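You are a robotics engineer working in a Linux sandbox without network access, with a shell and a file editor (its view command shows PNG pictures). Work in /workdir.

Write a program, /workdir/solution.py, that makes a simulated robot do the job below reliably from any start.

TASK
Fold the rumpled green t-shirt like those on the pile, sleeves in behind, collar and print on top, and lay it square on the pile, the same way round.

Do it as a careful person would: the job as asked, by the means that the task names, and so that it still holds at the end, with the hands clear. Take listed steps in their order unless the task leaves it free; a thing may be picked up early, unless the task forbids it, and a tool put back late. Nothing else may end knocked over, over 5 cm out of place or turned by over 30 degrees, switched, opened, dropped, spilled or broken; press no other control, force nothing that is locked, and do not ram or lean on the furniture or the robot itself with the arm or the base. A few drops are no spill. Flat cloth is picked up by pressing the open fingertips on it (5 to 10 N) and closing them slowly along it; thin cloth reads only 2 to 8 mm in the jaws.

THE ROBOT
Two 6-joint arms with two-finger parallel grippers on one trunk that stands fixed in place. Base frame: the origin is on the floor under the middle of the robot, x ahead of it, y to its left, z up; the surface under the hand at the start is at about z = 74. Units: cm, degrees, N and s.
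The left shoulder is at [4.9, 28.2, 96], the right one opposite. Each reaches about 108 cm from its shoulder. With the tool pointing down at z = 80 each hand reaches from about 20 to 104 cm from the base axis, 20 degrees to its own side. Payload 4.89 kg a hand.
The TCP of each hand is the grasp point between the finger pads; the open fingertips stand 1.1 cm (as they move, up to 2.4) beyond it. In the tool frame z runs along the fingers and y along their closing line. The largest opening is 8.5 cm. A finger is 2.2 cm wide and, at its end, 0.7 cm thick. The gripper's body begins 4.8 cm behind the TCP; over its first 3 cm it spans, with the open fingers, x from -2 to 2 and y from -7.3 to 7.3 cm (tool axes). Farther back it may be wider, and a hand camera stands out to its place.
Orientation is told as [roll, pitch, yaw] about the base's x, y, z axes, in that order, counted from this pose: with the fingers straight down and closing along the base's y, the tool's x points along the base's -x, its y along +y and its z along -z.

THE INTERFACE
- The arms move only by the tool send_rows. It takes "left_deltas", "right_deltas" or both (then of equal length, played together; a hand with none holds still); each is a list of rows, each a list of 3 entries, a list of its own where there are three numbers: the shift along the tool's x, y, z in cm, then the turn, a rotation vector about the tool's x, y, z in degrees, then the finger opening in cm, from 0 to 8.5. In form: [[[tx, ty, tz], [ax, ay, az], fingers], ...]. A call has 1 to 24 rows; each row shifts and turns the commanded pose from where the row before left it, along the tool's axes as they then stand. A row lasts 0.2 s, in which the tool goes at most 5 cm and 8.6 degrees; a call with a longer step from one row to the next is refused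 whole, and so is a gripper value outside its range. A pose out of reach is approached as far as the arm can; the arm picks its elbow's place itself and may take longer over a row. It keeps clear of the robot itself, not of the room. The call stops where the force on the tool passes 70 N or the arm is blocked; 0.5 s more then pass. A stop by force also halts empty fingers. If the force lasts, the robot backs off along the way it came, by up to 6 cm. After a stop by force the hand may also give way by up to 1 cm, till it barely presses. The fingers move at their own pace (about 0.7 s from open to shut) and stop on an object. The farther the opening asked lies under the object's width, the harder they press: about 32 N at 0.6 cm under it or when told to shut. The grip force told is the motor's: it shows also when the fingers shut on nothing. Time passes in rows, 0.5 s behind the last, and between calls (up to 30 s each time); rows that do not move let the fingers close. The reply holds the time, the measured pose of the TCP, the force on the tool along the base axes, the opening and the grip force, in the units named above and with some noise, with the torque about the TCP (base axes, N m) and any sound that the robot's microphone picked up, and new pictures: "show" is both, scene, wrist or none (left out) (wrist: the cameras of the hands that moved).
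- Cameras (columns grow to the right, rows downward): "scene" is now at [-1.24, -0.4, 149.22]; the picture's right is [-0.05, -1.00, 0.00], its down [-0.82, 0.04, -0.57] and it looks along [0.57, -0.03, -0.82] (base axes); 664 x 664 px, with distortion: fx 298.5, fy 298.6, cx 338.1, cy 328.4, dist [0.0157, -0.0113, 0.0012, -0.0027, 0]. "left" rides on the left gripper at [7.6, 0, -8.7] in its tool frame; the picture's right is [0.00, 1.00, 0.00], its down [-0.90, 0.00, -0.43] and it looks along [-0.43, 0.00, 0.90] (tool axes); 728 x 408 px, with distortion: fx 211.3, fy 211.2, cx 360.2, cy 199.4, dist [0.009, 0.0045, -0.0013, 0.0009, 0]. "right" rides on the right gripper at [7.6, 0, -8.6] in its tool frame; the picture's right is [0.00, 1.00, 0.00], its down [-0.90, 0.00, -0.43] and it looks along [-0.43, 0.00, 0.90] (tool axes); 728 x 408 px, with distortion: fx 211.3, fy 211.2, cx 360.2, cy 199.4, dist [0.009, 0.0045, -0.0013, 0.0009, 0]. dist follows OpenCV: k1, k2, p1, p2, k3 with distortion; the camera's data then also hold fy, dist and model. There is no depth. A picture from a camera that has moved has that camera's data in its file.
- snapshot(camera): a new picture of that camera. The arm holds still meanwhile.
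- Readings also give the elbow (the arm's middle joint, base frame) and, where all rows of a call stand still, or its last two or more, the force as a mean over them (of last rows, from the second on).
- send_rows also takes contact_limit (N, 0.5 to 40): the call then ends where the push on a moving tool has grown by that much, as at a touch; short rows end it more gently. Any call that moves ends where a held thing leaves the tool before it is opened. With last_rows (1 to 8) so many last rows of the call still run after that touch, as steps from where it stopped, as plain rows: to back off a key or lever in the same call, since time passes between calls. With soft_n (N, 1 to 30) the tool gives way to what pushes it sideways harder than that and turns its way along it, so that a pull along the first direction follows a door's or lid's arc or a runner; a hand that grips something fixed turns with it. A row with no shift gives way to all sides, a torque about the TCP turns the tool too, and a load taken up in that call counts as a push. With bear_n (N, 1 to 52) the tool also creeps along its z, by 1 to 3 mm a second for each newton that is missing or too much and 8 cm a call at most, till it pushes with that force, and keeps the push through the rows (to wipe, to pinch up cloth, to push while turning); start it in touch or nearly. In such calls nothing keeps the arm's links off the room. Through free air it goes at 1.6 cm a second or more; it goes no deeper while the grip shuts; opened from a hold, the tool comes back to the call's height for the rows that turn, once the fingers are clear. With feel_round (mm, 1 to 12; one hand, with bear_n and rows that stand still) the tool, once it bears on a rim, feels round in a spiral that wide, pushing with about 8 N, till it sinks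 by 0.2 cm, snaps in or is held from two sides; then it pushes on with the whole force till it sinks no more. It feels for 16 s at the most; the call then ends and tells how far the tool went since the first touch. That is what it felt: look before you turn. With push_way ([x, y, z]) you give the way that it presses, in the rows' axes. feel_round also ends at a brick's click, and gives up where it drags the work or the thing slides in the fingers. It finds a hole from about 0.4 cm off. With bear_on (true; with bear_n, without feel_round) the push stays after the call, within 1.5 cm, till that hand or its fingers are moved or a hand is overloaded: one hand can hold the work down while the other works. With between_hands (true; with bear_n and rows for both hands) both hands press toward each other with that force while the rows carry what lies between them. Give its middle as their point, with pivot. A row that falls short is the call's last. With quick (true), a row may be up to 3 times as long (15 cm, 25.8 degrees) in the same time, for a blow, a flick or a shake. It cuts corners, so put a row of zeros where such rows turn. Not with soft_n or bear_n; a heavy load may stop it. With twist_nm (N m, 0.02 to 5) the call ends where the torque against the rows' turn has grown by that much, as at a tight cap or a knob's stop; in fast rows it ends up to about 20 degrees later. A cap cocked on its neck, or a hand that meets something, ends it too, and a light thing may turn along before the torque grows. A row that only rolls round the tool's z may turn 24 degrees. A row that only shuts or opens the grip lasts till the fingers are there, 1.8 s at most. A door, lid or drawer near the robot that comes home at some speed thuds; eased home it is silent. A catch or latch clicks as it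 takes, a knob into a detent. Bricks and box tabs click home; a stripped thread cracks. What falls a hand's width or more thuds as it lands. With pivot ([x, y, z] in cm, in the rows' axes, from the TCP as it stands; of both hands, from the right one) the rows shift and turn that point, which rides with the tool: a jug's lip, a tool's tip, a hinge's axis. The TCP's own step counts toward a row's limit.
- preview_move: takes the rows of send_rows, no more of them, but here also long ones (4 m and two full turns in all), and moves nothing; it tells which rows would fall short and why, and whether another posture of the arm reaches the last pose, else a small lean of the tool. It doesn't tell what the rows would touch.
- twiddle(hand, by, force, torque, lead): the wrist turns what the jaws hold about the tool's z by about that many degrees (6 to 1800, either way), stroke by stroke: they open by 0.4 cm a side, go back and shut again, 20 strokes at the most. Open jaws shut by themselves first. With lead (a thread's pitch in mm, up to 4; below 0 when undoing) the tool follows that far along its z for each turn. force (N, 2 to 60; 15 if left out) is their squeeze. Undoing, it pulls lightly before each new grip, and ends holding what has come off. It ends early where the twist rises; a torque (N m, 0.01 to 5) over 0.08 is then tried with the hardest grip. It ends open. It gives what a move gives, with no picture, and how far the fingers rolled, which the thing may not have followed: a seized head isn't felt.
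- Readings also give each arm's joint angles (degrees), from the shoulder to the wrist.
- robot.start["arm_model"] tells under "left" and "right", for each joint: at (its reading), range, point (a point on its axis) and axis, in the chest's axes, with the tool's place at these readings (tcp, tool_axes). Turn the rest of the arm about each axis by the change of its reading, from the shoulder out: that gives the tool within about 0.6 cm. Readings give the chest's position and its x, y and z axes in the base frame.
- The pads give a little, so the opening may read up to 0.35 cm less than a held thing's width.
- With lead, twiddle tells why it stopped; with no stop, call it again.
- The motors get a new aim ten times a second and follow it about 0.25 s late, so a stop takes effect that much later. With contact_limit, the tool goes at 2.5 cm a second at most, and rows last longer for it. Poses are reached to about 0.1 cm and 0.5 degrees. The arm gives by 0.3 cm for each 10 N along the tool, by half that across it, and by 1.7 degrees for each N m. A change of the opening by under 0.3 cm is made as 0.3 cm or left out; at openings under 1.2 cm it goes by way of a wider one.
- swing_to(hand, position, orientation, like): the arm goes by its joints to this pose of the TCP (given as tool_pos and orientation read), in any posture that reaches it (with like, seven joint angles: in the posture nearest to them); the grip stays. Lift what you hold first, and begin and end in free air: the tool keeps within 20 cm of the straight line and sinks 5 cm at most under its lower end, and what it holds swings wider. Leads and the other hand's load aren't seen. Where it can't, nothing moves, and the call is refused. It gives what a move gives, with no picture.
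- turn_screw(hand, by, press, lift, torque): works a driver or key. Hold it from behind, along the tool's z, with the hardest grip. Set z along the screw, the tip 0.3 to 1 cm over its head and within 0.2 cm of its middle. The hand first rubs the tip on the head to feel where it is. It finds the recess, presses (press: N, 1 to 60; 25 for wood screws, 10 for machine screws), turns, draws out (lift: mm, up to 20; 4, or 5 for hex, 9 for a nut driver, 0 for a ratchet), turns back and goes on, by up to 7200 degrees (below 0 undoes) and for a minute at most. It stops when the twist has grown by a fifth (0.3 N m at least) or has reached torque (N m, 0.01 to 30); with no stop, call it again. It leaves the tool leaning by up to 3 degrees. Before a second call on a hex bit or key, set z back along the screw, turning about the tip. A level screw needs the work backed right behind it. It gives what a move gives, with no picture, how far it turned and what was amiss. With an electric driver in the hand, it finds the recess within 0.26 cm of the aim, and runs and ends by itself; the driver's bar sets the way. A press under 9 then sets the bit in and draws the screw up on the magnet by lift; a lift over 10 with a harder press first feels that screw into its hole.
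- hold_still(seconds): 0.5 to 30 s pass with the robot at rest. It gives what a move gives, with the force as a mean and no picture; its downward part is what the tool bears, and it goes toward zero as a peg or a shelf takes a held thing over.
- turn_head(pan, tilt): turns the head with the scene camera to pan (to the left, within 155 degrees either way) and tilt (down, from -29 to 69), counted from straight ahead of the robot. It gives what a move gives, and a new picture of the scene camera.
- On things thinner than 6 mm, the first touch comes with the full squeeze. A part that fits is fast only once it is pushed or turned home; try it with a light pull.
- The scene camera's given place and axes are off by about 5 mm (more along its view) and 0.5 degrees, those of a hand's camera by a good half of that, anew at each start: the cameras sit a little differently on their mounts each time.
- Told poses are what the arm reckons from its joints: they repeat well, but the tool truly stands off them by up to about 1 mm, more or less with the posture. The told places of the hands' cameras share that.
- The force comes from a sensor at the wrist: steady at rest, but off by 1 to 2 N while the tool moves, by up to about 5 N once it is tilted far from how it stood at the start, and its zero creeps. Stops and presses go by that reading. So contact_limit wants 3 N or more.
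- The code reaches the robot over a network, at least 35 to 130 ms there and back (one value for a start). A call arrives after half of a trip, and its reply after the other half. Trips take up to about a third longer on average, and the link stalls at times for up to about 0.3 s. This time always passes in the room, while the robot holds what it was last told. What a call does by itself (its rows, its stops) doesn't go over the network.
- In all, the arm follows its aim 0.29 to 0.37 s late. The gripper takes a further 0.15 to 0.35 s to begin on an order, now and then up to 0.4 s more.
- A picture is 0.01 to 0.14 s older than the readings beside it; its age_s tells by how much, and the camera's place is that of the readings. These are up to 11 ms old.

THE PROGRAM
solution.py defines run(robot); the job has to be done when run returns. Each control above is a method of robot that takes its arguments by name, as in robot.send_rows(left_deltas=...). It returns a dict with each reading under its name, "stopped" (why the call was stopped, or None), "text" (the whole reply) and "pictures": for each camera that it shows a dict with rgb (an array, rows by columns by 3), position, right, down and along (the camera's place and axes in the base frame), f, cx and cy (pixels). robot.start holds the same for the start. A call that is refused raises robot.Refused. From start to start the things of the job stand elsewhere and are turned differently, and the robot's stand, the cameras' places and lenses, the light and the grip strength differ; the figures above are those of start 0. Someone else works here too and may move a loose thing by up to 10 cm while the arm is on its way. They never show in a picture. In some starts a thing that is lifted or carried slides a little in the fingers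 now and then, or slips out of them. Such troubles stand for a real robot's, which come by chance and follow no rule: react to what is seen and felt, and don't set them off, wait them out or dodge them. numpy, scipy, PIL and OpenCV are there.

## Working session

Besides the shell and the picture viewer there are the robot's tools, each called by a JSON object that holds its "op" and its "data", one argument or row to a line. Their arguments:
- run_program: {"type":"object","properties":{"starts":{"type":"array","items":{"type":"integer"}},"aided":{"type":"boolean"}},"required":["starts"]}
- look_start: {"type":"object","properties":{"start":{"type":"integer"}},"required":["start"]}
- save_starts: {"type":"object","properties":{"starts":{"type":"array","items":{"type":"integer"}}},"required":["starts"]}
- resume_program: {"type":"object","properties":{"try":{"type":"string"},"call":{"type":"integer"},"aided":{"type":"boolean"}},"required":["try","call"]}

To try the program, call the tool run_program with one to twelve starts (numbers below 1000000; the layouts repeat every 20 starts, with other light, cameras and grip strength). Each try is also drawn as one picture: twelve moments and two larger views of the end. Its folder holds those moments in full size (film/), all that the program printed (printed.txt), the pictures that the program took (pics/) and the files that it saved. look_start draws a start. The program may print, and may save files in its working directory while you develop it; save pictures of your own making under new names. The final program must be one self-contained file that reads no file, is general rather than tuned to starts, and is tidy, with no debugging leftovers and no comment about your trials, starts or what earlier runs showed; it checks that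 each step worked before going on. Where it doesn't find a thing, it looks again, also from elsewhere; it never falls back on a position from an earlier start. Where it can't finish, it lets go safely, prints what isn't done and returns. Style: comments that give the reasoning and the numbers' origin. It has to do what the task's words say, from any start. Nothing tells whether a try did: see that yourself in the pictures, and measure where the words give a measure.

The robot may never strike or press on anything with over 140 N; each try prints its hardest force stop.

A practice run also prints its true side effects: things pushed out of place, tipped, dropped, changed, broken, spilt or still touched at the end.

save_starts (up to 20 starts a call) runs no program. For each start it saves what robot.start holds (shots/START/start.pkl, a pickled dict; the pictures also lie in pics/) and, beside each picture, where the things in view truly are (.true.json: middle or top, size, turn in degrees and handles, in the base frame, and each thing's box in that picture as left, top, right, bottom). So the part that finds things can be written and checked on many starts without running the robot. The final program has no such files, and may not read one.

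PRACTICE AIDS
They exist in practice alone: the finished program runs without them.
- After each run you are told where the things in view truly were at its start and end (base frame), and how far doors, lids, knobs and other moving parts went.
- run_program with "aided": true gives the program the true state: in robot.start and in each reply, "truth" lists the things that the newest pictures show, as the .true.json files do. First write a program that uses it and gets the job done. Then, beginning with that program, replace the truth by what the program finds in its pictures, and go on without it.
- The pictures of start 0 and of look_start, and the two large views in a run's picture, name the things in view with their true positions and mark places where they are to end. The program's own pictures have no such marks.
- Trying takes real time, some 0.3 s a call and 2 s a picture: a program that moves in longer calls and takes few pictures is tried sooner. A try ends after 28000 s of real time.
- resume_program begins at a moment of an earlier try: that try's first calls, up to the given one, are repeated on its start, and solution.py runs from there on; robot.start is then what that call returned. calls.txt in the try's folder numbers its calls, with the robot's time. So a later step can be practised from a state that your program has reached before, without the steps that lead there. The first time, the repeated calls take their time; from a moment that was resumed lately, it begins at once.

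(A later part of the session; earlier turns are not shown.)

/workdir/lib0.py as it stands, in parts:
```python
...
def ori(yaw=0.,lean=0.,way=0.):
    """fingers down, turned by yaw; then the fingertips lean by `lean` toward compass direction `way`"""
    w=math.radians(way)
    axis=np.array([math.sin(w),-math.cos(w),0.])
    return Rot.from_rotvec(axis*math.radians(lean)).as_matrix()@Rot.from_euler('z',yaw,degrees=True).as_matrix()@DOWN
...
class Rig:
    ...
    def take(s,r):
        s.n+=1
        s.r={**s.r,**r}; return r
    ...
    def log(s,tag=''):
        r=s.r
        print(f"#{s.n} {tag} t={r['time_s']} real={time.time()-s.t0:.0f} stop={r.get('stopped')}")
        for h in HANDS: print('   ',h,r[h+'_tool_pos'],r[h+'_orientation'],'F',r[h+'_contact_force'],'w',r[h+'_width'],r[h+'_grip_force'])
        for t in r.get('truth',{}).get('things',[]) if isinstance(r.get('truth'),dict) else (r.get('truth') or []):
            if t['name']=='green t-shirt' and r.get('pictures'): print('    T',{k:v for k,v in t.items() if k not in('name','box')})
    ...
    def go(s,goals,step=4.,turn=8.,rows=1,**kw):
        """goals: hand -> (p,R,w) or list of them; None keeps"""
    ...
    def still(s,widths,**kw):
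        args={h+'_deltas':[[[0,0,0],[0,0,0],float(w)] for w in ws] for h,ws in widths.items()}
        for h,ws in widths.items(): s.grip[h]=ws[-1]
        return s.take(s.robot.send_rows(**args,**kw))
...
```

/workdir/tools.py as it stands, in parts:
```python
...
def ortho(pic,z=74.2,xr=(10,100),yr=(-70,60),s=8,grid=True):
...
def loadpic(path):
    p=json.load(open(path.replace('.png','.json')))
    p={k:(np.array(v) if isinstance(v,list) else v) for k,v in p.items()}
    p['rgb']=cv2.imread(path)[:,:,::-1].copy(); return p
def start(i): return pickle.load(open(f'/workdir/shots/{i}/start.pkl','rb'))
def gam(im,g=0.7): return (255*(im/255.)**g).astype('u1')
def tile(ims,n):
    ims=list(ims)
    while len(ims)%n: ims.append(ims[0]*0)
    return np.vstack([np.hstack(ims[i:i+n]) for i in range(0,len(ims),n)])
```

View /workdir/runs/002_start2/film.png

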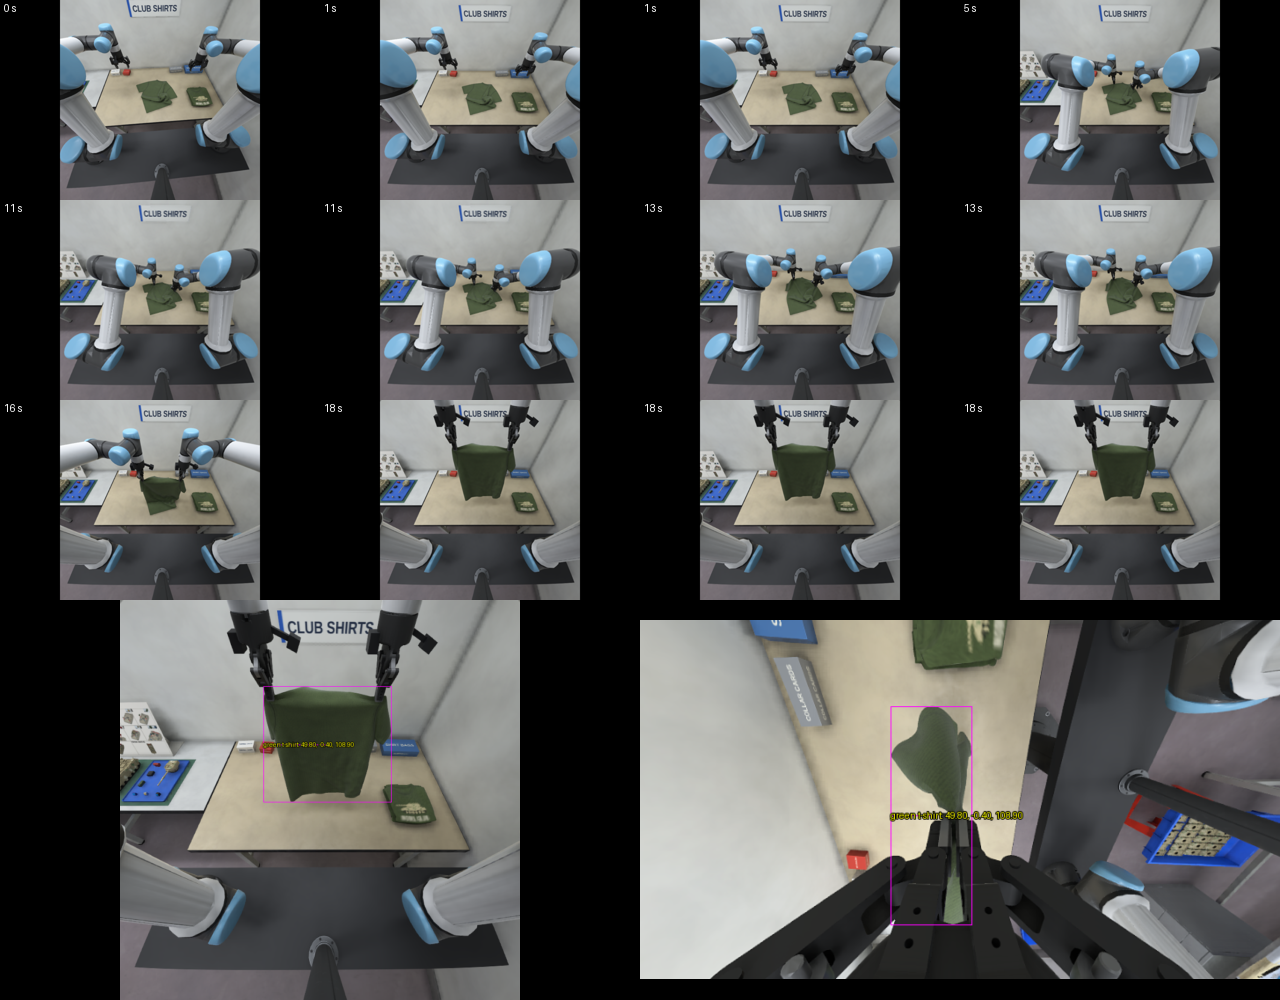

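```bash
cd /workdir; cat > sheet.py <<'E'
import sys,glob,cv2,numpy as np
from tools import *
# usage: sheet.py run cols scale names...
run,cols,sc=sys.argv[1],int(sys.argv[2]),float(sys.argv[3])
d=glob.glob(f'/workdir/runs/{run}*')[0]
ims=[]
for n in sys.argv[4:]:
    for f in sorted(glob.glob(f'{d}/pics/{n}.png') or glob.glob(f'{d}/{n}.png')):
        im=gam(cv2.imread(f),.65)
        if im.shape[:2]==(664,664): im=cv2.resize(im[100:436,32:632],(728,408),interpolation=cv2.INTER_CUBIC)
        else: im=cv2.resize(im,(728,408))
        im=cv2.resize(im,None,fx=sc,fy=sc,interpolation=cv2.INTER_AREA if sc<1 else cv2.INTER_CUBIC)
        cv2.putText(im,f.split('/')[-1][:-4],(4,16),0,.55,(0,0,255),2); ims.append(im)
cv2.imwrite('/workdir/v/s.png',tile(ims,cols))
E
python3 sheet.py 002 2 0.9 004_* 005_* 007_left 007_right 009_left 009_scene; ls runs/002*/pics | grep png
```

```text
000_left.png
000_right.png
000_scene.png
001_scene.png
002_left.png
002_right.png
002_scene.png
004_left.png
004_right.png
005_left.png
005_right.png
007_left.png
007_right.png
007_scene.png
008_left.png
008_right.png
008_scene.png
009_left.png
009_right.png
009_scene.png
```

View /workdir/v/s.png

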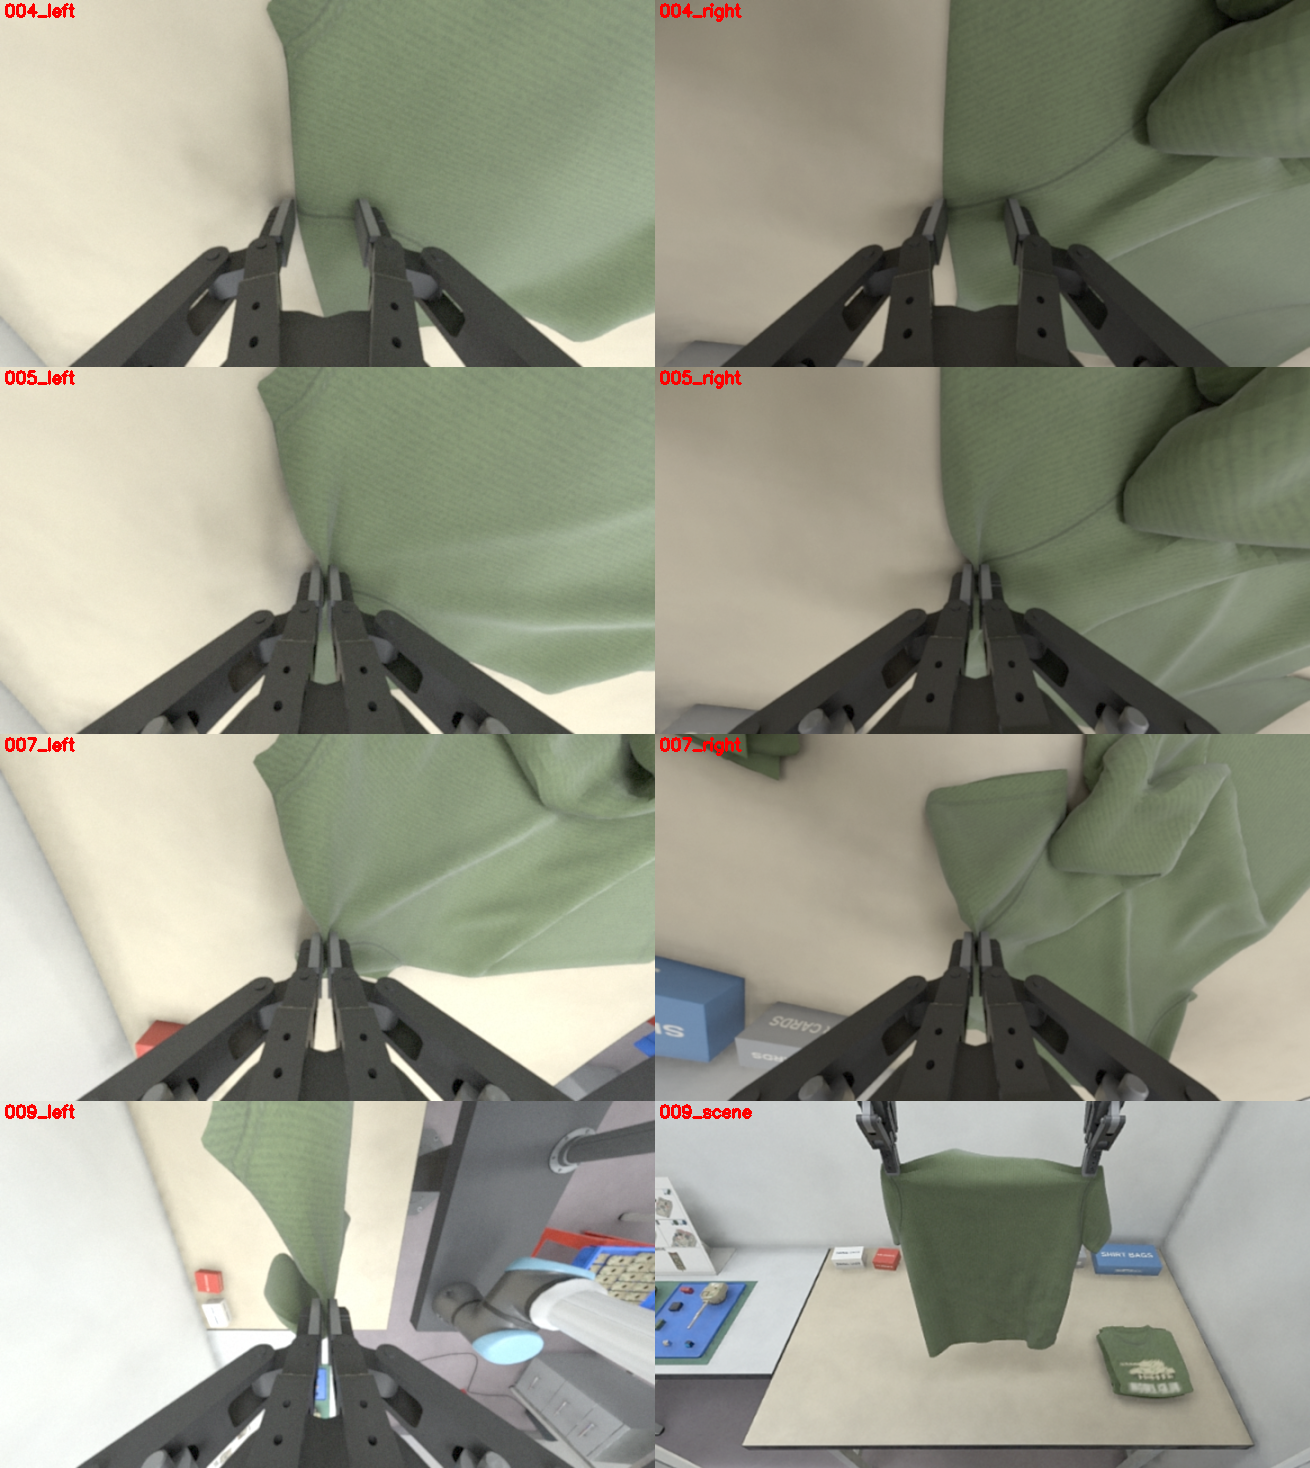

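```bash
cd /workdir; cat > e.py <<'E'
def run(robot):
    g=Rig(robot); g.log('start')
    var={67.77:0,58.87:1,65.46:2}[robot.start['left_tool_pos'][0]]
    t=[x for x in robot.start['truth'] if x['name']=='green t-shirt'][0]
    a5=np.array([22.8,8.8]); b5=np.array([60.1,17.7])
    a=np.array(t['own_corners'][1][:2]); b=np.array(t['own_corners'][2][:2])
    ang=math.atan2(*(b-a)[::-1])-math.atan2(*(b5-a5)[::-1])
    M=np.array([[math.cos(ang),-math.sin(ang)],[math.sin(ang),math.cos(ang)]])
    f=lambda p: a+M@(np.array(p)-a5-np.array([1.6,0]))
    L=f([[63.2,4],[62.2,9.5],[60.6,15.5]][var]); R=f([[51.5,-19],[46.5,-20.5],[40.5,-21.8]][var]); A=math.degrees(ang)
    half=[15,20,25.5][var]
    g.take(robot.turn_head(pan=0,tilt=55))
    aL=[8,14,14][var]; aR=[-70,-77,-77][var]
    g.go({'left':[([*L,82],ori(A+aL+90),4.),([*L,76.9],None,None)],'right':[([*R,82],ori(A+aR+90),4.),([*R,76.9],None,None)]},step=4.5); g.log('near')
    ws=[4,4,4,2.7,1.4,0]
    g.still({'left':ws,'right':ws},bear_n=7,show='wrist'); g.log('pinch')
    y0=3; H=[120,124,128][var]
    g.go({'left':[([*L,85],None,None),([50,y0+half,105],ori(90),None),([32,y0+half,H],None,None)],
          'right':[([*R,85],None,None),([50,y0-half,105],ori(90),None),([32,y0-half,H],None,None)]},step=4.5,show='both'); g.log('lift')
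    X=[78,76,74][var]
    g.go({'left':[([36,y0+half,H-7],None,None),([X-6,y0+half,81],ori(105,30,180),None),([X,y0+half,77.5],None,None)],
          'right':[([36,y0-half,H-7],None,None),([X-6,y0-half,81],ori(75,30,180),None),([X,y0-half,77.5],None,None)]},step=4,show='both'); g.log('laid')
    g.still({'left':[3],'right':[3]}); g.log('open')
    g.go({'left':[([X+3,y0+half,84],None,None),([55,25,108],ori(0),8.5)],'right':[([X+3,y0-half,84],None,None),([55,-20,108],ori(0),8.5)]},step=4.8,turn=8.5,show='both'); g.log('away')
    t0=time.time(); g.take(robot.hold_still(seconds=1)); g.log('rest1')
    g.take(robot.hold_still(seconds=1)); g.log('rest2')
E
cat lib0.py e.py > solution.py
```

```text
(no output)
```

{"op": "run_program", "data": {
  "starts": [2,3,7],
  "aided": true
}}

```text
start 2: the program ran to its end; ended at 27 s after 9 calls; force stops 0; side effects: none; picture: runs/003_start2/film.png
truly, at the start (base frame, cm): green t-shirt middle [55.3, -0.3, 74.9], its own corners (two of the hem, then the upper outer ends) [[45.6, -7.6, 74.2], [34.1, 11.1, 74.3], [70.6, 22.9, 74.2], [50.9, -20.8, 74.1]], the middle of its top edge [74.5, -6.0, 74.2], 68% lying open; folded green t-shirt middle [48.4, -42.8, 77.1], turned -89.0 degrees; folded green t-shirt middle [49.2, -42.3, 75.0], turned -91.0 degrees; box of size stickers middle [91.4, 36.5, 75.7], turned -97.0 degrees; box of swing tags middle [91.4, 49.5, 76.2], turned -86.0 degrees; box of collar cards middle [91.4, -25.5, 76.5], turned -87.0 degrees; box of shirt bags middle [91.4, -48.5, 76.0], turned -92.0 degrees
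truly, at the end (base frame, cm): green t-shirt middle [59.9, 2.6, 74.5], its own corners (two of the hem, then the upper outer ends) [[35.0, -13.4, 75.7], [34.8, 18.2, 76.0], [71.4, 18.6, 74.1], [70.1, -17.2, 74.1]], the middle of its top edge [81.4, 2.7, 74.3], 90% lying open; box of collar cards middle [91.4, -25.5, 76.5], turned -87.0 degrees; box of size stickers middle [91.4, 36.5, 75.7], turned -97.0 degrees; box of swing tags middle [91.4, 49.5, 76.2], turned -86.0 degrees; box of shirt bags middle [91.4, -48.5, 76.0], turned -92.0 degrees; folded green t-shirt middle [49.2, -42.3, 75.0], turned -91.0 degrees; folded green t-shirt middle [48.4, -42.8, 77.1], turned -89.0 degrees
3.14, 9.32, 76.63] [0.0, -0.2, 102.3] F [-1.3, 0.2, 6.8] w 0.43 4.4
    right [63.31, -14.48, 76.64] [0.1, -0.3, 24.5] F [-1.3, 0.4, 7.1] w 0.4 7.8
    T {'centre': [56.4, -0.4, 74.9], 'corners': [[34.1, 11.1, 74.3], [50.5, -21.1, 74.2], [73.7, -11.6, 75.0], [71.6, 23.3, 74.2]], 'top_z': 80.1, 'own_corners': [[45.6, -7.6, 74.1], [34.1, 11.1, 74.3], [72.4, 22.4, 74.1], [51.7, -21.3, 74.1]], 'lies_open': 0.68, 'neck': [74.9, -5.6, 74.4]}
#4 lift t=17.0 real=266 stop=None
    left [31.89, 18.0, 119.56] [-0.2, 0.2, 90.1] F [0.5, -1.8, -0.3] w 0.4 2.8
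    right [32.14, -11.83, 119.81] [-0.1, 0.0, 89.8] F [-0.5, 2.6, -0.2] w 0.36 6.9
    T {'centre': [30.7, 2.5, 100.6], 'corners': [[22.4, -12.7, 77.1], [37.4, -18.1, 108.8], [36.2, 24.2, 106.1], [25.2, 17.6, 75.6]], 'top_z': 119.2, 'own_corners': [[23.2, -13.3, 77.0], [25.2, 17.6, 75.6], [39.1, 19.5, 108.7], [37.4, -18.1, 108.8]], 'lies_open': 0.21, 'neck': [35.6, 3.2, 118.1]}
#5 laid t=21.2 real=286 stop=None
    left [77.92, 18.03, 77.47] [29.3, -7.3, 102.8] F [-0.1, -2.2, 0.0] w 0.4 3.3
    right [77.73, -12.0, 77.22] [29.3, 7.6, 77.1] F [-1.1, 1.7, 1.7] w 0.36 6.4
    T {'centre': [60.0, 2.7, 74.6], 'corners': [[34.9, -14.2, 75.1], [73.2, -19.4, 75.0], [77.4, 20.1, 75.6], [34.6, 19.0, 75.6]], 'top_z': 76.6, 'own_corners': [[35.0, -13.3, 75.7], [34.7, 18.2, 76.0], [71.3, 18.6, 74.1], [70.1, -17.2, 74.1]], 'lies_open': 0.89, 'neck': [80.7, 3.0, 74.8]}
#6 open t=22.8 real=292 stop=None
    left [77.9, 18.03, 77.4] [29.3, -7.4, 102.8] F [-0.3, -0.1, -0.6] w 2.99 0.0
    right [77.72, -12.02, 77.17] [29.3, 7.7, 77.1] F [-0.4, -0.2, 1.9] w 3.02 0.1
#7 away t=23.9 real=298 stop=None
    left [81.0, 18.07, 83.98] [28.9, -7.2, 102.9] F [-0.7, -0.1, -0.9] w 2.99 0.1
    right [79.38, -12.05, 80.83] [29.2, 7.6, 77.1] F [-1.0, 0.3, 1.3] w 3.02 0.0
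    T {'centre': [59.9, 2.6, 74.5], 'corners': [[34.9, -14.2, 75.0], [73.3, -19.3, 75.0], [77.4, 20.1, 74.7], [34.7, 19.1, 75.5]], 'top_z': 76.5, 'own_corners': [[35.0, -13.4, 75.7], [34.8, 18.2, 76.0], [71.4, 18.6, 74.1], [70.1, -17.2, 74.1]], 'lies_open': 0.9, 'neck': [81.4, 2.7, 74.3]}
#8 rest1 t=25.6 real=299 stop=None
    left [80.86, 18.1, 83.96] [29.2, -7.3, 102.8] F [-0.4, -0.4, -0.6] w 2.99 0.0
    right [79.35, -12.07, 80.83] [29.3, 7.7, 77.1] F [-0.4, 0.2, 1.2] w 3.02 0.1
#9 rest2 t=27.1 real=300 stop=None
    left [80.86, 18.1, 83.96] [29.2, -7.3, 102.8] F [-0.3, -0.6, -0.6] w 2.99 0.1
    right [79.35, -12.07, 80.83] [29.3, 7.7, 77.1] F [-0.3, 0.2, 1.3] w 3.02 0.1

start 3: the program ran to its end; ended at 31 s after 9 calls; force stops 0; side effects: none; picture: runs/003_start3/film.png
truly, at the start (base frame, cm): green t-shirt middle [56.3, 0.7, 74.9], its own corners (two of the hem, then the upper outer ends) [[47.2, -7.4, 74.2], [34.2, 10.4, 74.3], [69.6, 25.0, 74.2], [53.5, -20.1, 74.1]], the middle of its top edge [75.8, -3.4, 74.2], 68% lying open; folded green t-shirt middle [48.4, -42.8, 77.1], turned -89.0 degrees; folded green t-shirt middle [49.2, -42.3, 75.0], turned -91.0 degrees; box of shirt bags middle [91.4, -48.5, 76.0], turned -92.0 degrees; box of collar cards middle [91.4, -25.5, 76.5], turned -87.0 degrees
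truly, at the end (base frame, cm): green t-shirt middle [60.9, 3.3, 74.4], its own corners (two of the hem, then the upper outer ends) [[36.6, -14.9, 75.0], [35.5, 19.8, 75.2], [72.7, 30.1, 74.1], [73.1, -22.9, 74.5]], the middle of its top edge [79.2, 4.6, 74.2], 94% lying open; folded green t-shirt middle [48.4, -42.8, 77.1], turned -89.0 degrees; folded green t-shirt middle [49.2, -42.3, 75.0], turned -91.0 degrees
 left [71.43, 16.95, 76.59] [0.0, 0.0, 113.0] F [-0.6, 0.8, 6.6] w 0.6 4.0
    right [60.66, -15.07, 76.67] [-0.2, -0.3, 22.2] F [-0.6, 1.4, 6.7] w 0.67 7.8
    T {'centre': [57.0, 0.7, 74.9], 'corners': [[34.2, 10.4, 74.2], [53.5, -20.7, 74.2], [75.3, -9.3, 74.2], [70.3, 25.8, 74.3]], 'top_z': 80.1, 'own_corners': [[47.2, -7.3, 74.2], [34.2, 10.4, 74.2], [71.0, 24.8, 74.3], [54.7, -20.6, 74.3]], 'lies_open': 0.68, 'neck': [75.9, -3.1, 74.2]}
#4 lift t=17.8 real=275 stop=None
    left [31.96, 23.11, 123.55] [-0.1, 0.0, 89.8] F [0.4, -2.1, -0.1] w 0.29 25.6
    right [32.16, -17.0, 123.78] [0.2, 0.0, 89.9] F [0.2, 2.6, -0.2] w 0.55 4.3
    T {'centre': [30.8, 2.7, 107.4], 'corners': [[24.0, 19.0, 83.2], [30.6, -23.4, 116.1], [34.2, -23.1, 117.7], [36.3, 27.8, 117.7]], 'top_z': 122.4, 'own_corners': [[28.2, -14.2, 83.5], [24.0, 19.0, 83.2], [36.3, 27.3, 118.8], [34.2, -23.1, 117.7]], 'lies_open': 0.24, 'neck': [37.2, 2.9, 119.5]}
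#5 laid t=22.1 real=311 stop=None
    left [75.9, 23.0, 77.56] [29.2, -7.5, 103.3] F [-0.4, -0.8, -0.1] w 0.29 25.8
    right [75.92, -17.0, 77.42] [29.2, 7.3, 76.9] F [-1.4, 1.7, -0.2] w 0.55 3.7
    T {'centre': [60.8, 2.8, 74.6], 'corners': [[35.6, 19.6, 75.4], [36.3, -14.9, 74.9], [71.9, -24.3, 74.9], [72.8, 29.8, 74.1]], 'top_z': 76.9, 'own_corners': [[36.3, -14.9, 74.9], [35.6, 19.6, 75.4], [72.8, 29.8, 74.1], [71.9, -24.1, 74.1]], 'lies_open': 0.92, 'neck': [78.5, 3.2, 74.2]}
#6 open t=23.8 real=321 stop=None
    left [75.89, 23.0, 77.55] [29.2, -7.5, 103.3] F [-0.1, 0.7, 0.0] w 3.0 0.2
    right [75.92, -17.03, 77.4] [29.2, 7.3, 76.9] F [-0.9, -0.3, 0.1] w 3.05 0.0
#7 away t=27.7 real=327 stop=None
    left [55.02, 25.17, 108.02] [0.1, 0.0, -0.3] F [0.3, -0.4, -0.2] w 8.52 0.2
    right [55.07, -19.94, 108.1] [-0.2, 0.2, -0.2] F [-0.3, 0.3, 0.0] w 8.52 0.0
    T {'centre': [60.9, 3.3, 74.4], 'corners': [[35.5, 19.8, 75.2], [36.6, -14.9, 75.0], [73.1, -22.9, 74.5], [72.7, 30.1, 74.1]], 'top_z': 76.6, 'own_corners': [[36.6, -14.9, 75.0], [35.5, 19.8, 75.2], [72.7, 30.1, 74.1], [73.1, -22.9, 74.5]], 'lies_open': 0.94, 'neck': [79.2, 4.6, 74.2]}
#8 rest1 t=29.4 real=328 stop=None
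    left [55.07, 25.18, 108.0] [0.1, 0.1, -0.2] F [0.1, 0.1, -0.2] w 8.52 0.1
    right [55.11, -19.94, 108.05] [-0.1, 0.2, -0.1] F [-0.1, 0.1, 0.3] w 8.52 0.1
#9 rest2 t=31.1 real=329 stop=None
    left [55.07, 25.18, 108.0] [0.1, 0.1, -0.2] F [0.2, -0.2, -0.7] w 8.52 0.0
    right [55.11, -19.94, 108.05] [-0.1, 0.2, -0.1] F [0.1, 0.2, 0.5] w 8.52 0.1

start 7: the program ran to its end; ended at 30 s after 9 calls; force stops 0; side effects: none; picture: runs/003_start7/film.png
truly, at the start (base frame, cm): green t-shirt middle [52.6, -0.1, 74.9], its own corners (two of the hem, then the upper outer ends) [[42.7, -7.2, 74.2], [31.7, 11.8, 74.3], [68.4, 22.7, 74.2], [47.7, -20.5, 74.1]], the middle of its top edge [71.6, -6.2, 74.2], 68% lying open; folded green t-shirt middle [48.4, -37.8, 77.1], turned -89.0 degrees; folded green t-shirt middle [49.2, -37.3, 75.0], turned -91.0 degrees; box of size stickers middle [91.4, 41.5, 75.7], turned -97.0 degrees; box of collar cards middle [91.4, -20.5, 76.5], turned -87.0 degrees; box of shirt bags middle [91.4, -43.5, 76.0], turned -92.0 degrees
truly, at the end (base frame, cm): green t-shirt middle [63.2, 3.7, 74.7], its own corners (two of the hem, then the upper outer ends) [[43.3, -13.8, 74.5], [41.7, 20.0, 74.5], [73.0, 30.4, 74.1], [73.7, -21.3, 74.1]], the middle of its top edge [68.0, 4.5, 74.2], 72% lying open; folded green t-shirt middle [48.4, -37.8, 77.1], turned -89.0 degrees; folded green t-shirt middle [49.2, -37.3, 75.0], turned -91.0 degrees
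.46, 20.37, 76.64] [0.1, 0.1, 107.1] F [-1.5, 1.0, 6.9] w 0.52 6.6
    right [49.45, -17.83, 76.62] [0.2, -0.2, 16.3] F [-0.3, 1.2, 8.0] w 0.44 4.7
    T {'centre': [53.1, 0.0, 74.9], 'corners': [[31.7, 11.8, 74.2], [46.9, -19.1, 75.2], [70.6, -12.1, 74.2], [67.5, 23.1, 75.2]], 'top_z': 80.2, 'own_corners': [[42.7, -7.2, 74.2], [31.7, 11.8, 74.2], [67.2, 22.1, 74.0], [47.2, -18.7, 74.1]], 'lies_open': 0.67, 'neck': [71.7, -6.0, 74.2]}
#4 lift t=17.7 real=273 stop=None
    left [31.98, 28.43, 127.63] [-0.4, 0.1, 90.1] F [-0.2, -1.8, -0.3] w 0.44 3.7
    right [32.14, -22.27, 127.83] [0.2, 0.3, 89.8] F [-0.3, 2.4, -0.2] w 0.32 37.1
    T {'centre': [31.1, 2.7, 113.6], 'corners': [[31.4, 30.9, 125.7], [31.6, -24.9, 126.1], [32.3, -25.0, 126.2], [32.8, 30.9, 125.6]], 'top_z': 126.8, 'own_corners': [[28.8, -13.9, 90.4], [27.6, 19.6, 89.5], [32.1, 30.1, 125.0], [32.3, -24.5, 125.2]], 'lies_open': 0.21, 'neck': [36.2, 2.9, 118.9]}
#5 laid t=21.9 real=294 stop=None
    left [73.71, 28.6, 77.25] [29.6, -7.7, 102.8] F [-1.1, -3.0, -0.3] w 0.44 4.6
    right [73.93, -22.43, 77.48] [29.2, 7.3, 76.8] F [1.0, 1.6, 0.0] w 0.28 37.9
    T {'centre': [62.9, 2.7, 74.9], 'corners': [[41.8, 19.9, 74.7], [42.7, -14.3, 74.8], [72.7, -25.1, 76.2], [72.9, 31.1, 75.4]], 'top_z': 77.4, 'own_corners': [[43.3, -13.5, 74.3], [41.8, 19.9, 74.7], [72.1, 30.3, 75.2], [72.2, -24.6, 75.4]], 'lies_open': 0.71, 'neck': [68.1, 3.1, 74.7]}
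#6 open t=23.4 real=299 stop=None
    left [73.69, 28.6, 77.23] [29.6, -7.6, 102.8] F [-0.9, -1.3, 0.1] w 3.04 0.0
    right [73.91, -22.43, 77.46] [29.2, 7.3, 76.8] F [1.2, 0.0, 0.3] w 3.0 0.1
#7 away t=27.2 real=307 stop=None
    left [54.94, 24.93, 107.97] [0.3, -0.3, -0.2] F [-0.4, 0.4, 0.0] w 8.52 0.1
    right [55.05, -20.02, 108.04] [0.0, -0.1, 0.0] F [0.2, -0.4, 0.3] w 8.52 0.1
    T {'centre': [63.2, 3.7, 74.7], 'corners': [[41.7, 20.0, 74.5], [42.9, -14.5, 75.2], [73.6, -22.2, 75.1], [72.7, 31.4, 74.7]], 'top_z': 77.5, 'own_corners': [[43.3, -13.8, 74.5], [41.7, 20.0, 74.5], [73.0, 30.4, 74.1], [73.7, -21.3, 74.1]], 'lies_open': 0.72, 'neck': [68.0, 4.5, 74.2]}
#8 rest1 t=28.8 real=308 stop=None
    left [54.95, 24.93, 107.97] [0.3, -0.2, -0.1] F [-0.4, -0.1, -0.2] w 8.52 0.0
    right [55.08, -20.06, 107.99] [0.0, -0.1, 0.1] F [0.2, -0.6, 0.4] w 8.52 0.2
#9 rest2 t=30.3 real=309 stop=None
    left [54.95, 24.93, 107.97] [0.3, -0.2, -0.1] F [-0.4, 0.0, 0.0] w 8.52 0.2
    right [55.09, -20.06, 107.99] [0.0, -0.1, 0.1] F [0.1, -0.3, 0.2] w 8.52 0.0
```

```bash
cd /workdir; ls runs; for d in runs/00[3-9]*; do echo $d; cut -c1-330 $d/printed.txt; done
```

```text
002_start2
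003_start2
003_start3
003_start7
runs/003_start2
#0 start t=0.0 real=0 stop=None
    left [67.77, 28.75, 100.55] [0.0, 0.0, 0.1] F [0.0, 0.0, 0.0] w 8.53 0.1
    right [59.75, -34.77, 100.36] [0.0, 0.0, 0.0] F [0.0, 0.0, 0.0] w 8.53 0.0
    T {'centre': [55.3, -0.3, 74.9], 'corners': [[34.1, 11.1, 74.3], [49.7, -20.6, 74.2], [73.7, -11.9, 74.2], [69.8, 23.7, 74.3]], 'top_z': 80.2, 'own_corners': [[45.6, -7.6, 74.2], [34.1, 11.1, 74.3], [70.6, 22.9, 74.2], [50.9, -20.8, 74.1]], 'lies_open': 0.68, 'neck': [74.5, -6.0, 74.2]}
#2 near t=4.9 real=18 stop=None
    left [73.1, 9.35, 76.92] [0.0, 0.0, 102.4] F [1.2, 0.0, 0.9] w 4.0 0.1
    right [63.27, -14.47, 76.92] [0.1, -0.1, 24.4] F [-0.4, 0.1, 0.2] w 3.96 0.0
#3 pinch t=12.8 real=208 stop=None
    left [73.14, 9.32, 76.63] [0.0, -0.2, 102.3] F [-1.3, 0.2, 6.8] w 0.43 4.4
    right [63.31, -14.48, 76.64] [0.1, -0.3, 24.5] F [-1.3, 0.4, 7.1] w 0.4 7.8
    T {'centre': [56.4, -0.4, 74.9], 'corners': [[34.1, 11.1, 74.3], [50.5, -21.1, 74.2], [73.7, -11.6, 75.0], [71.6, 23.3, 74.2]], 'top_z': 80.1, 'own_corners': [[45.6, -7.6, 74.1], [34.1, 11.1, 74.3], [72.4, 22.4, 74.1], [51.7, -21.3, 74.1]], 'lies_open': 0.68, 'neck': [74.9, -5.6, 74.4]}
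#4 lift t=17.0 real=266 stop=None
    left [31.89, 18.0, 119.56] [-0.2, 0.2, 90.1] F [0.5, -1.8, -0.3] w 0.4 2.8
    right [32.14, -11.83, 119.81] [-0.1, 0.0, 89.8] F [-0.5, 2.6, -0.2] w 0.36 6.9
    T {'centre': [30.7, 2.5, 100.6], 'corners': [[22.4, -12.7, 77.1], [37.4, -18.1, 108.8], [36.2, 24.2, 106.1], [25.2, 17.6, 75.6]], 'top_z': 119.2, 'own_corners': [[23.2, -13.3, 77.0], [25.2, 17.6, 75.6], [39.1, 19.5, 108.7], [37.4, -18.1, 108.8]], 'lies_open': 0.21, 'neck': [35.6, 3.2, 118.1]}
#5 laid t=21.2 real=286 stop=None
    left [77.92, 18.03, 77.47] [29.3, -7.3, 102.8] F [-0.1, -2.2, 0.0] w 0.4 3.3
    right [77.73, -12.0, 77.22] [29.3, 7.6, 77.1] F [-1.1, 1.7, 1.7] w 0.36 6.4
    T {'centre': [60.0, 2.7, 74.6], 'corners': [[34.9, -14.2, 75.1], [73.2, -19.4, 75.0], [77.4, 20.1, 75.6], [34.6, 19.0, 75.6]], 'top_z': 76.6, 'own_corners': [[35.0, -13.3, 75.7], [34.7, 18.2, 76.0], [71.3, 18.6, 74.1], [70.1, -17.2, 74.1]], 'lies_open': 0.89, 'neck': [80.7, 3.0, 74.8]}
#6 open t=22.8 real=292 stop=None
    left [77.9, 18.03, 77.4] [29.3, -7.4, 102.8] F [-0.3, -0.1, -0.6] w 2.99 0.0
    right [77.72, -12.02, 77.17] [29.3, 7.7, 77.1] F [-0.4, -0.2, 1.9] w 3.02 0.1
#7 away t=23.9 real=298 stop=None
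    left [81.0, 18.07, 83.98] [28.9, -7.2, 102.9] F [-0.7, -0.1, -0.9] w 2.99 0.1
    right [79.38, -12.05, 80.83] [29.2, 7.6, 77.1] F [-1.0, 0.3, 1.3] w 3.02 0.0
    T {'centre': [59.9, 2.6, 74.5], 'corners': [[34.9, -14.2, 75.0], [73.3, -19.3, 75.0], [77.4, 20.1, 74.7], [34.7, 19.1, 75.5]], 'top_z': 76.5, 'own_corners': [[35.0, -13.4, 75.7], [34.8, 18.2, 76.0], [71.4, 18.6, 74.1], [70.1, -17.2, 74.1]], 'lies_open': 0.9, 'neck': [81.4, 2.7, 74.3]}
#8 rest1 t=25.6 real=299 stop=None
    left [80.86, 18.1, 83.96] [29.2, -7.3, 102.8] F [-0.4, -0.4, -0.6] w 2.99 0.0
    right [79.35, -12.07, 80.83] [29.3, 7.7, 77.1] F [-0.4, 0.2, 1.2] w 3.02 0.1
#9 rest2 t=27.1 real=300 stop=None
    left [80.86, 18.1, 83.96] [29.2, -7.3, 102.8] F [-0.3, -0.6, -0.6] w 2.99 0.1
    right [79.35, -12.07, 80.83] [29.3, 7.7, 77.1] F [-0.3, 0.2, 1.3] w 3.02 0.1
runs/003_start3
#0 start t=0.0 real=0 stop=None
    left [58.87, 16.45, 104.87] [0.0, 0.0, 0.0] F [0.0, 0.0, 0.0] w 8.52 0.1
    right [64.88, -39.1, 101.55] [0.0, 0.0, 0.0] F [0.0, 0.0, 0.0] w 8.52 0.1
    T {'centre': [56.3, 0.7, 74.9], 'corners': [[34.2, 10.4, 74.3], [52.3, -20.0, 74.2], [75.5, -9.4, 74.2], [68.7, 25.8, 74.3]], 'top_z': 80.2, 'own_corners': [[47.2, -7.4, 74.2], [34.2, 10.4, 74.3], [69.6, 25.0, 74.2], [53.5, -20.1, 74.1]], 'lies_open': 0.68, 'neck': [75.8, -3.4, 74.2]}
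#2 near t=5.5 real=18 stop=None
    left [71.43, 16.99, 76.91] [0.1, 0.1, 113.1] F [0.1, -0.3, 0.0] w 4.01 0.0
    right [60.66, -15.09, 76.97] [0.1, -0.1, 22.2] F [0.2, 0.1, 1.0] w 4.01 0.1
#3 pinch t=13.5 real=218 stop=None
    left [71.43, 16.95, 76.59] [0.0, 0.0, 113.0] F [-0.6, 0.8, 6.6] w 0.6 4.0
    right [60.66, -15.07, 76.67] [-0.2, -0.3, 22.2] F [-0.6, 1.4, 6.7] w 0.67 7.8
    T {'centre': [57.0, 0.7, 74.9], 'corners': [[34.2, 10.4, 74.2], [53.5, -20.7, 74.2], [75.3, -9.3, 74.2], [70.3, 25.8, 74.3]], 'top_z': 80.1, 'own_corners': [[47.2, -7.3, 74.2], [34.2, 10.4, 74.2], [71.0, 24.8, 74.3], [54.7, -20.6, 74.3]], 'lies_open': 0.68, 'neck': [75.9, -3.1, 74.2]}
#4 lift t=17.8 real=275 stop=None
    left [31.96, 23.11, 123.55] [-0.1, 0.0, 89.8] F [0.4, -2.1, -0.1] w 0.29 25.6
    right [32.16, -17.0, 123.78] [0.2, 0.0, 89.9] F [0.2, 2.6, -0.2] w 0.55 4.3
    T {'centre': [30.8, 2.7, 107.4], 'corners': [[24.0, 19.0, 83.2], [30.6, -23.4, 116.1], [34.2, -23.1, 117.7], [36.3, 27.8, 117.7]], 'top_z': 122.4, 'own_corners': [[28.2, -14.2, 83.5], [24.0, 19.0, 83.2], [36.3, 27.3, 118.8], [34.2, -23.1, 117.7]], 'lies_open': 0.24, 'neck': [37.2, 2.9, 119.5]}
#5 laid t=22.1 real=311 stop=None
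    left [75.9, 23.0, 77.56] [29.2, -7.5, 103.3] F [-0.4, -0.8, -0.1] w 0.29 25.8
    right [75.92, -17.0, 77.42] [29.2, 7.3, 76.9] F [-1.4, 1.7, -0.2] w 0.55 3.7
    T {'centre': [60.8, 2.8, 74.6], 'corners': [[35.6, 19.6, 75.4], [36.3, -14.9, 74.9], [71.9, -24.3, 74.9], [72.8, 29.8, 74.1]], 'top_z': 76.9, 'own_corners': [[36.3, -14.9, 74.9], [35.6, 19.6, 75.4], [72.8, 29.8, 74.1], [71.9, -24.1, 74.1]], 'lies_open': 0.92, 'neck': [78.5, 3.2, 74.2]}
#6 open t=23.8 real=321 stop=None
    left [75.89, 23.0, 77.55] [29.2, -7.5, 103.3] F [-0.1, 0.7, 0.0] w 3.0 0.2
    right [75.92, -17.03, 77.4] [29.2, 7.3, 76.9] F [-0.9, -0.3, 0.1] w 3.05 0.0
#7 away t=27.7 real=327 stop=None
    left [55.02, 25.17, 108.02] [0.1, 0.0, -0.3] F [0.3, -0.4, -0.2] w 8.52 0.2
    right [55.07, -19.94, 108.1] [-0.2, 0.2, -0.2] F [-0.3, 0.3, 0.0] w 8.52 0.0
    T {'centre': [60.9, 3.3, 74.4], 'corners': [[35.5, 19.8, 75.2], [36.6, -14.9, 75.0], [73.1, -22.9, 74.5], [72.7, 30.1, 74.1]], 'top_z': 76.6, 'own_corners': [[36.6, -14.9, 75.0], [35.5, 19.8, 75.2], [72.7, 30.1, 74.1], [73.1, -22.9, 74.5]], 'lies_open': 0.94, 'neck': [79.2, 4.6, 74.2]}
#8 rest1 t=29.4 real=328 stop=None
    left [55.07, 25.18, 108.0] [0.1, 0.1, -0.2] F [0.1, 0.1, -0.2] w 8.52 0.1
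    right [55.11, -19.94, 108.05] [-0.1, 0.2, -0.1] F [-0.1, 0.1, 0.3] w 8.52 0.1
#9 rest2 t=31.1 real=329 stop=None
    left [55.07, 25.18, 108.0] [0.1, 0.1, -0.2] F [0.2, -0.2, -0.7] w 8.52 0.0
    right [55.11, -19.94, 108.05] [-0.1, 0.2, -0.1] F [0.1, 0.2, 0.5] w 8.52 0.1
runs/003_start7
#0 start t=0.0 real=0 stop=None
    left [65.46, 23.1, 98.14] [0.0, 0.0, 0.0] F [0.0, 0.0, 0.0] w 8.52 0.1
    right [62.69, -30.01, 101.78] [-0.1, 0.0, -0.1] F [0.0, 0.0, 0.0] w 8.52 0.1
    T {'centre': [52.6, -0.1, 74.9], 'corners': [[31.7, 11.8, 74.3], [46.5, -20.3, 74.2], [70.7, -12.2, 74.2], [67.6, 23.6, 74.3]], 'top_z': 80.2, 'own_corners': [[42.7, -7.2, 74.2], [31.7, 11.8, 74.3], [68.4, 22.7, 74.2], [47.7, -20.5, 74.1]], 'lies_open': 0.68, 'neck': [71.6, -6.2, 74.2]}
#2 near t=5.1 real=20 stop=None
    left [67.49, 20.4, 76.93] [0.0, 0.2, 106.9] F [-0.2, 0.2, 0.7] w 4.0 0.0
    right [49.46, -17.86, 76.93] [0.1, 0.1, 16.2] F [-0.7, -0.1, 0.3] w 4.0 0.2
#3 pinch t=13.2 real=225 stop=None
    left [67.46, 20.37, 76.64] [0.1, 0.1, 107.1] F [-1.5, 1.0, 6.9] w 0.52 6.6
    right [49.45, -17.83, 76.62] [0.2, -0.2, 16.3] F [-0.3, 1.2, 8.0] w 0.44 4.7
    T {'centre': [53.1, 0.0, 74.9], 'corners': [[31.7, 11.8, 74.2], [46.9, -19.1, 75.2], [70.6, -12.1, 74.2], [67.5, 23.1, 75.2]], 'top_z': 80.2, 'own_corners': [[42.7, -7.2, 74.2], [31.7, 11.8, 74.2], [67.2, 22.1, 74.0], [47.2, -18.7, 74.1]], 'lies_open': 0.67, 'neck': [71.7, -6.0, 74.2]}
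#4 lift t=17.7 real=273 stop=None
    left [31.98, 28.43, 127.63] [-0.4, 0.1, 90.1] F [-0.2, -1.8, -0.3] w 0.44 3.7
    right [32.14, -22.27, 127.83] [0.2, 0.3, 89.8] F [-0.3, 2.4, -0.2] w 0.32 37.1
    T {'centre': [31.1, 2.7, 113.6], 'corners': [[31.4, 30.9, 125.7], [31.6, -24.9, 126.1], [32.3, -25.0, 126.2], [32.8, 30.9, 125.6]], 'top_z': 126.8, 'own_corners': [[28.8, -13.9, 90.4], [27.6, 19.6, 89.5], [32.1, 30.1, 125.0], [32.3, -24.5, 125.2]], 'lies_open': 0.21, 'neck': [36.2, 2.9, 118.9]}
#5 laid t=21.9 real=294 stop=None
    left [73.71, 28.6, 77.25] [29.6, -7.7, 102.8] F [-1.1, -3.0, -0.3] w 0.44 4.6
    right [73.93, -22.43, 77.48] [29.2, 7.3, 76.8] F [1.0, 1.6, 0.0] w 0.28 37.9
    T {'centre': [62.9, 2.7, 74.9], 'corners': [[41.8, 19.9, 74.7], [42.7, -14.3, 74.8], [72.7, -25.1, 76.2], [72.9, 31.1, 75.4]], 'top_z': 77.4, 'own_corners': [[43.3, -13.5, 74.3], [41.8, 19.9, 74.7], [72.1, 30.3, 75.2], [72.2, -24.6, 75.4]], 'lies_open': 0.71, 'neck': [68.1, 3.1, 74.7]}
#6 open t=23.4 real=299 stop=None
    left [73.69, 28.6, 77.23] [29.6, -7.6, 102.8] F [-0.9, -1.3, 0.1] w 3.04 0.0
    right [73.91, -22.43, 77.46] [29.2, 7.3, 76.8] F [1.2, 0.0, 0.3] w 3.0 0.1
#7 away t=27.2 real=307 stop=None
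    left [54.94, 24.93, 107.97] [0.3, -0.3, -0.2] F [-0.4, 0.4, 0.0] w 8.52 0.1
    right [55.05, -20.02, 108.04] [0.0, -0.1, 0.0] F [0.2, -0.4, 0.3] w 8.52 0.1
    T {'centre': [63.2, 3.7, 74.7], 'corners': [[41.7, 20.0, 74.5], [42.9, -14.5, 75.2], [73.6, -22.2, 75.1], [72.7, 31.4, 74.7]], 'top_z': 77.5, 'own_corners': [[43.3, -13.8, 74.5], [41.7, 20.0, 74.5], [73.0, 30.4, 74.1], [73.7, -21.3, 74.1]], 'lies_open': 0.72, 'neck': [68.0, 4.5, 74.2]}
#8 rest1 t=28.8 real=308 stop=None
    left [54.95, 24.93, 107.97] [0.3, -0.2, -0.1] F [-0.4, -0.1, -0.2] w 8.52 0.0
    right [55.08, -20.06, 107.99] [0.0, -0.1, 0.1] F [0.2, -0.6, 0.4] w 8.52 0.2
#9 rest2 t=30.3 real=309 stop=None
    left [54.95, 24.93, 107.97] [0.3, -0.2, -0.1] F [-0.4, 0.0, 0.0] w 8.52 0.2
    right [55.09, -20.06, 107.99] [0.0, -0.1, 0.1] F [0.1, -0.3, 0.2] w 8.52 0.0
```

```bash
cd /workdir; python3 - <<'E'
from tools import *
import glob
ims=[]
for s in (2,3,7):
    fs=sorted(glob.glob(f'runs/003_start{s}/pics/*scene.png'))
    print(fs)
    a=cv2.imread(fs[-3]); ims.append(gam(cv2.resize(a[30:450,100:560],(680,620)),.6))
for s in (2,3,7):
    fs=sorted(glob.glob(f'runs/003_start{s}/pics/*scene.png'))
    ims.append(gam(ortho(loadpic(fs[-1]),xr=(26,88),yr=(-30,38),s=10),.6))
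cv2.imwrite('v/a.png',tile(ims,3))
E
```

```text
['runs/003_start2/pics/000_scene.png', 'runs/003_start2/pics/001_scene.png', 'runs/003_start2/pics/005_scene.png', 'runs/003_start2/pics/006_scene.png', 'runs/003_start2/pics/008_scene.png']
['runs/003_start3/pics/000_scene.png', 'runs/003_start3/pics/001_scene.png', 'runs/003_start3/pics/005_scene.png', 'runs/003_start3/pics/006_scene.png', 'runs/003_start3/pics/008_scene.png']
['runs/003_start7/pics/000_scene.png', 'runs/003_start7/pics/001_scene.png', 'runs/003_start7/pics/005_scene.png', 'runs/003_start7/pics/006_scene.png', 'runs/003_start7/pics/008_scene.png']
```

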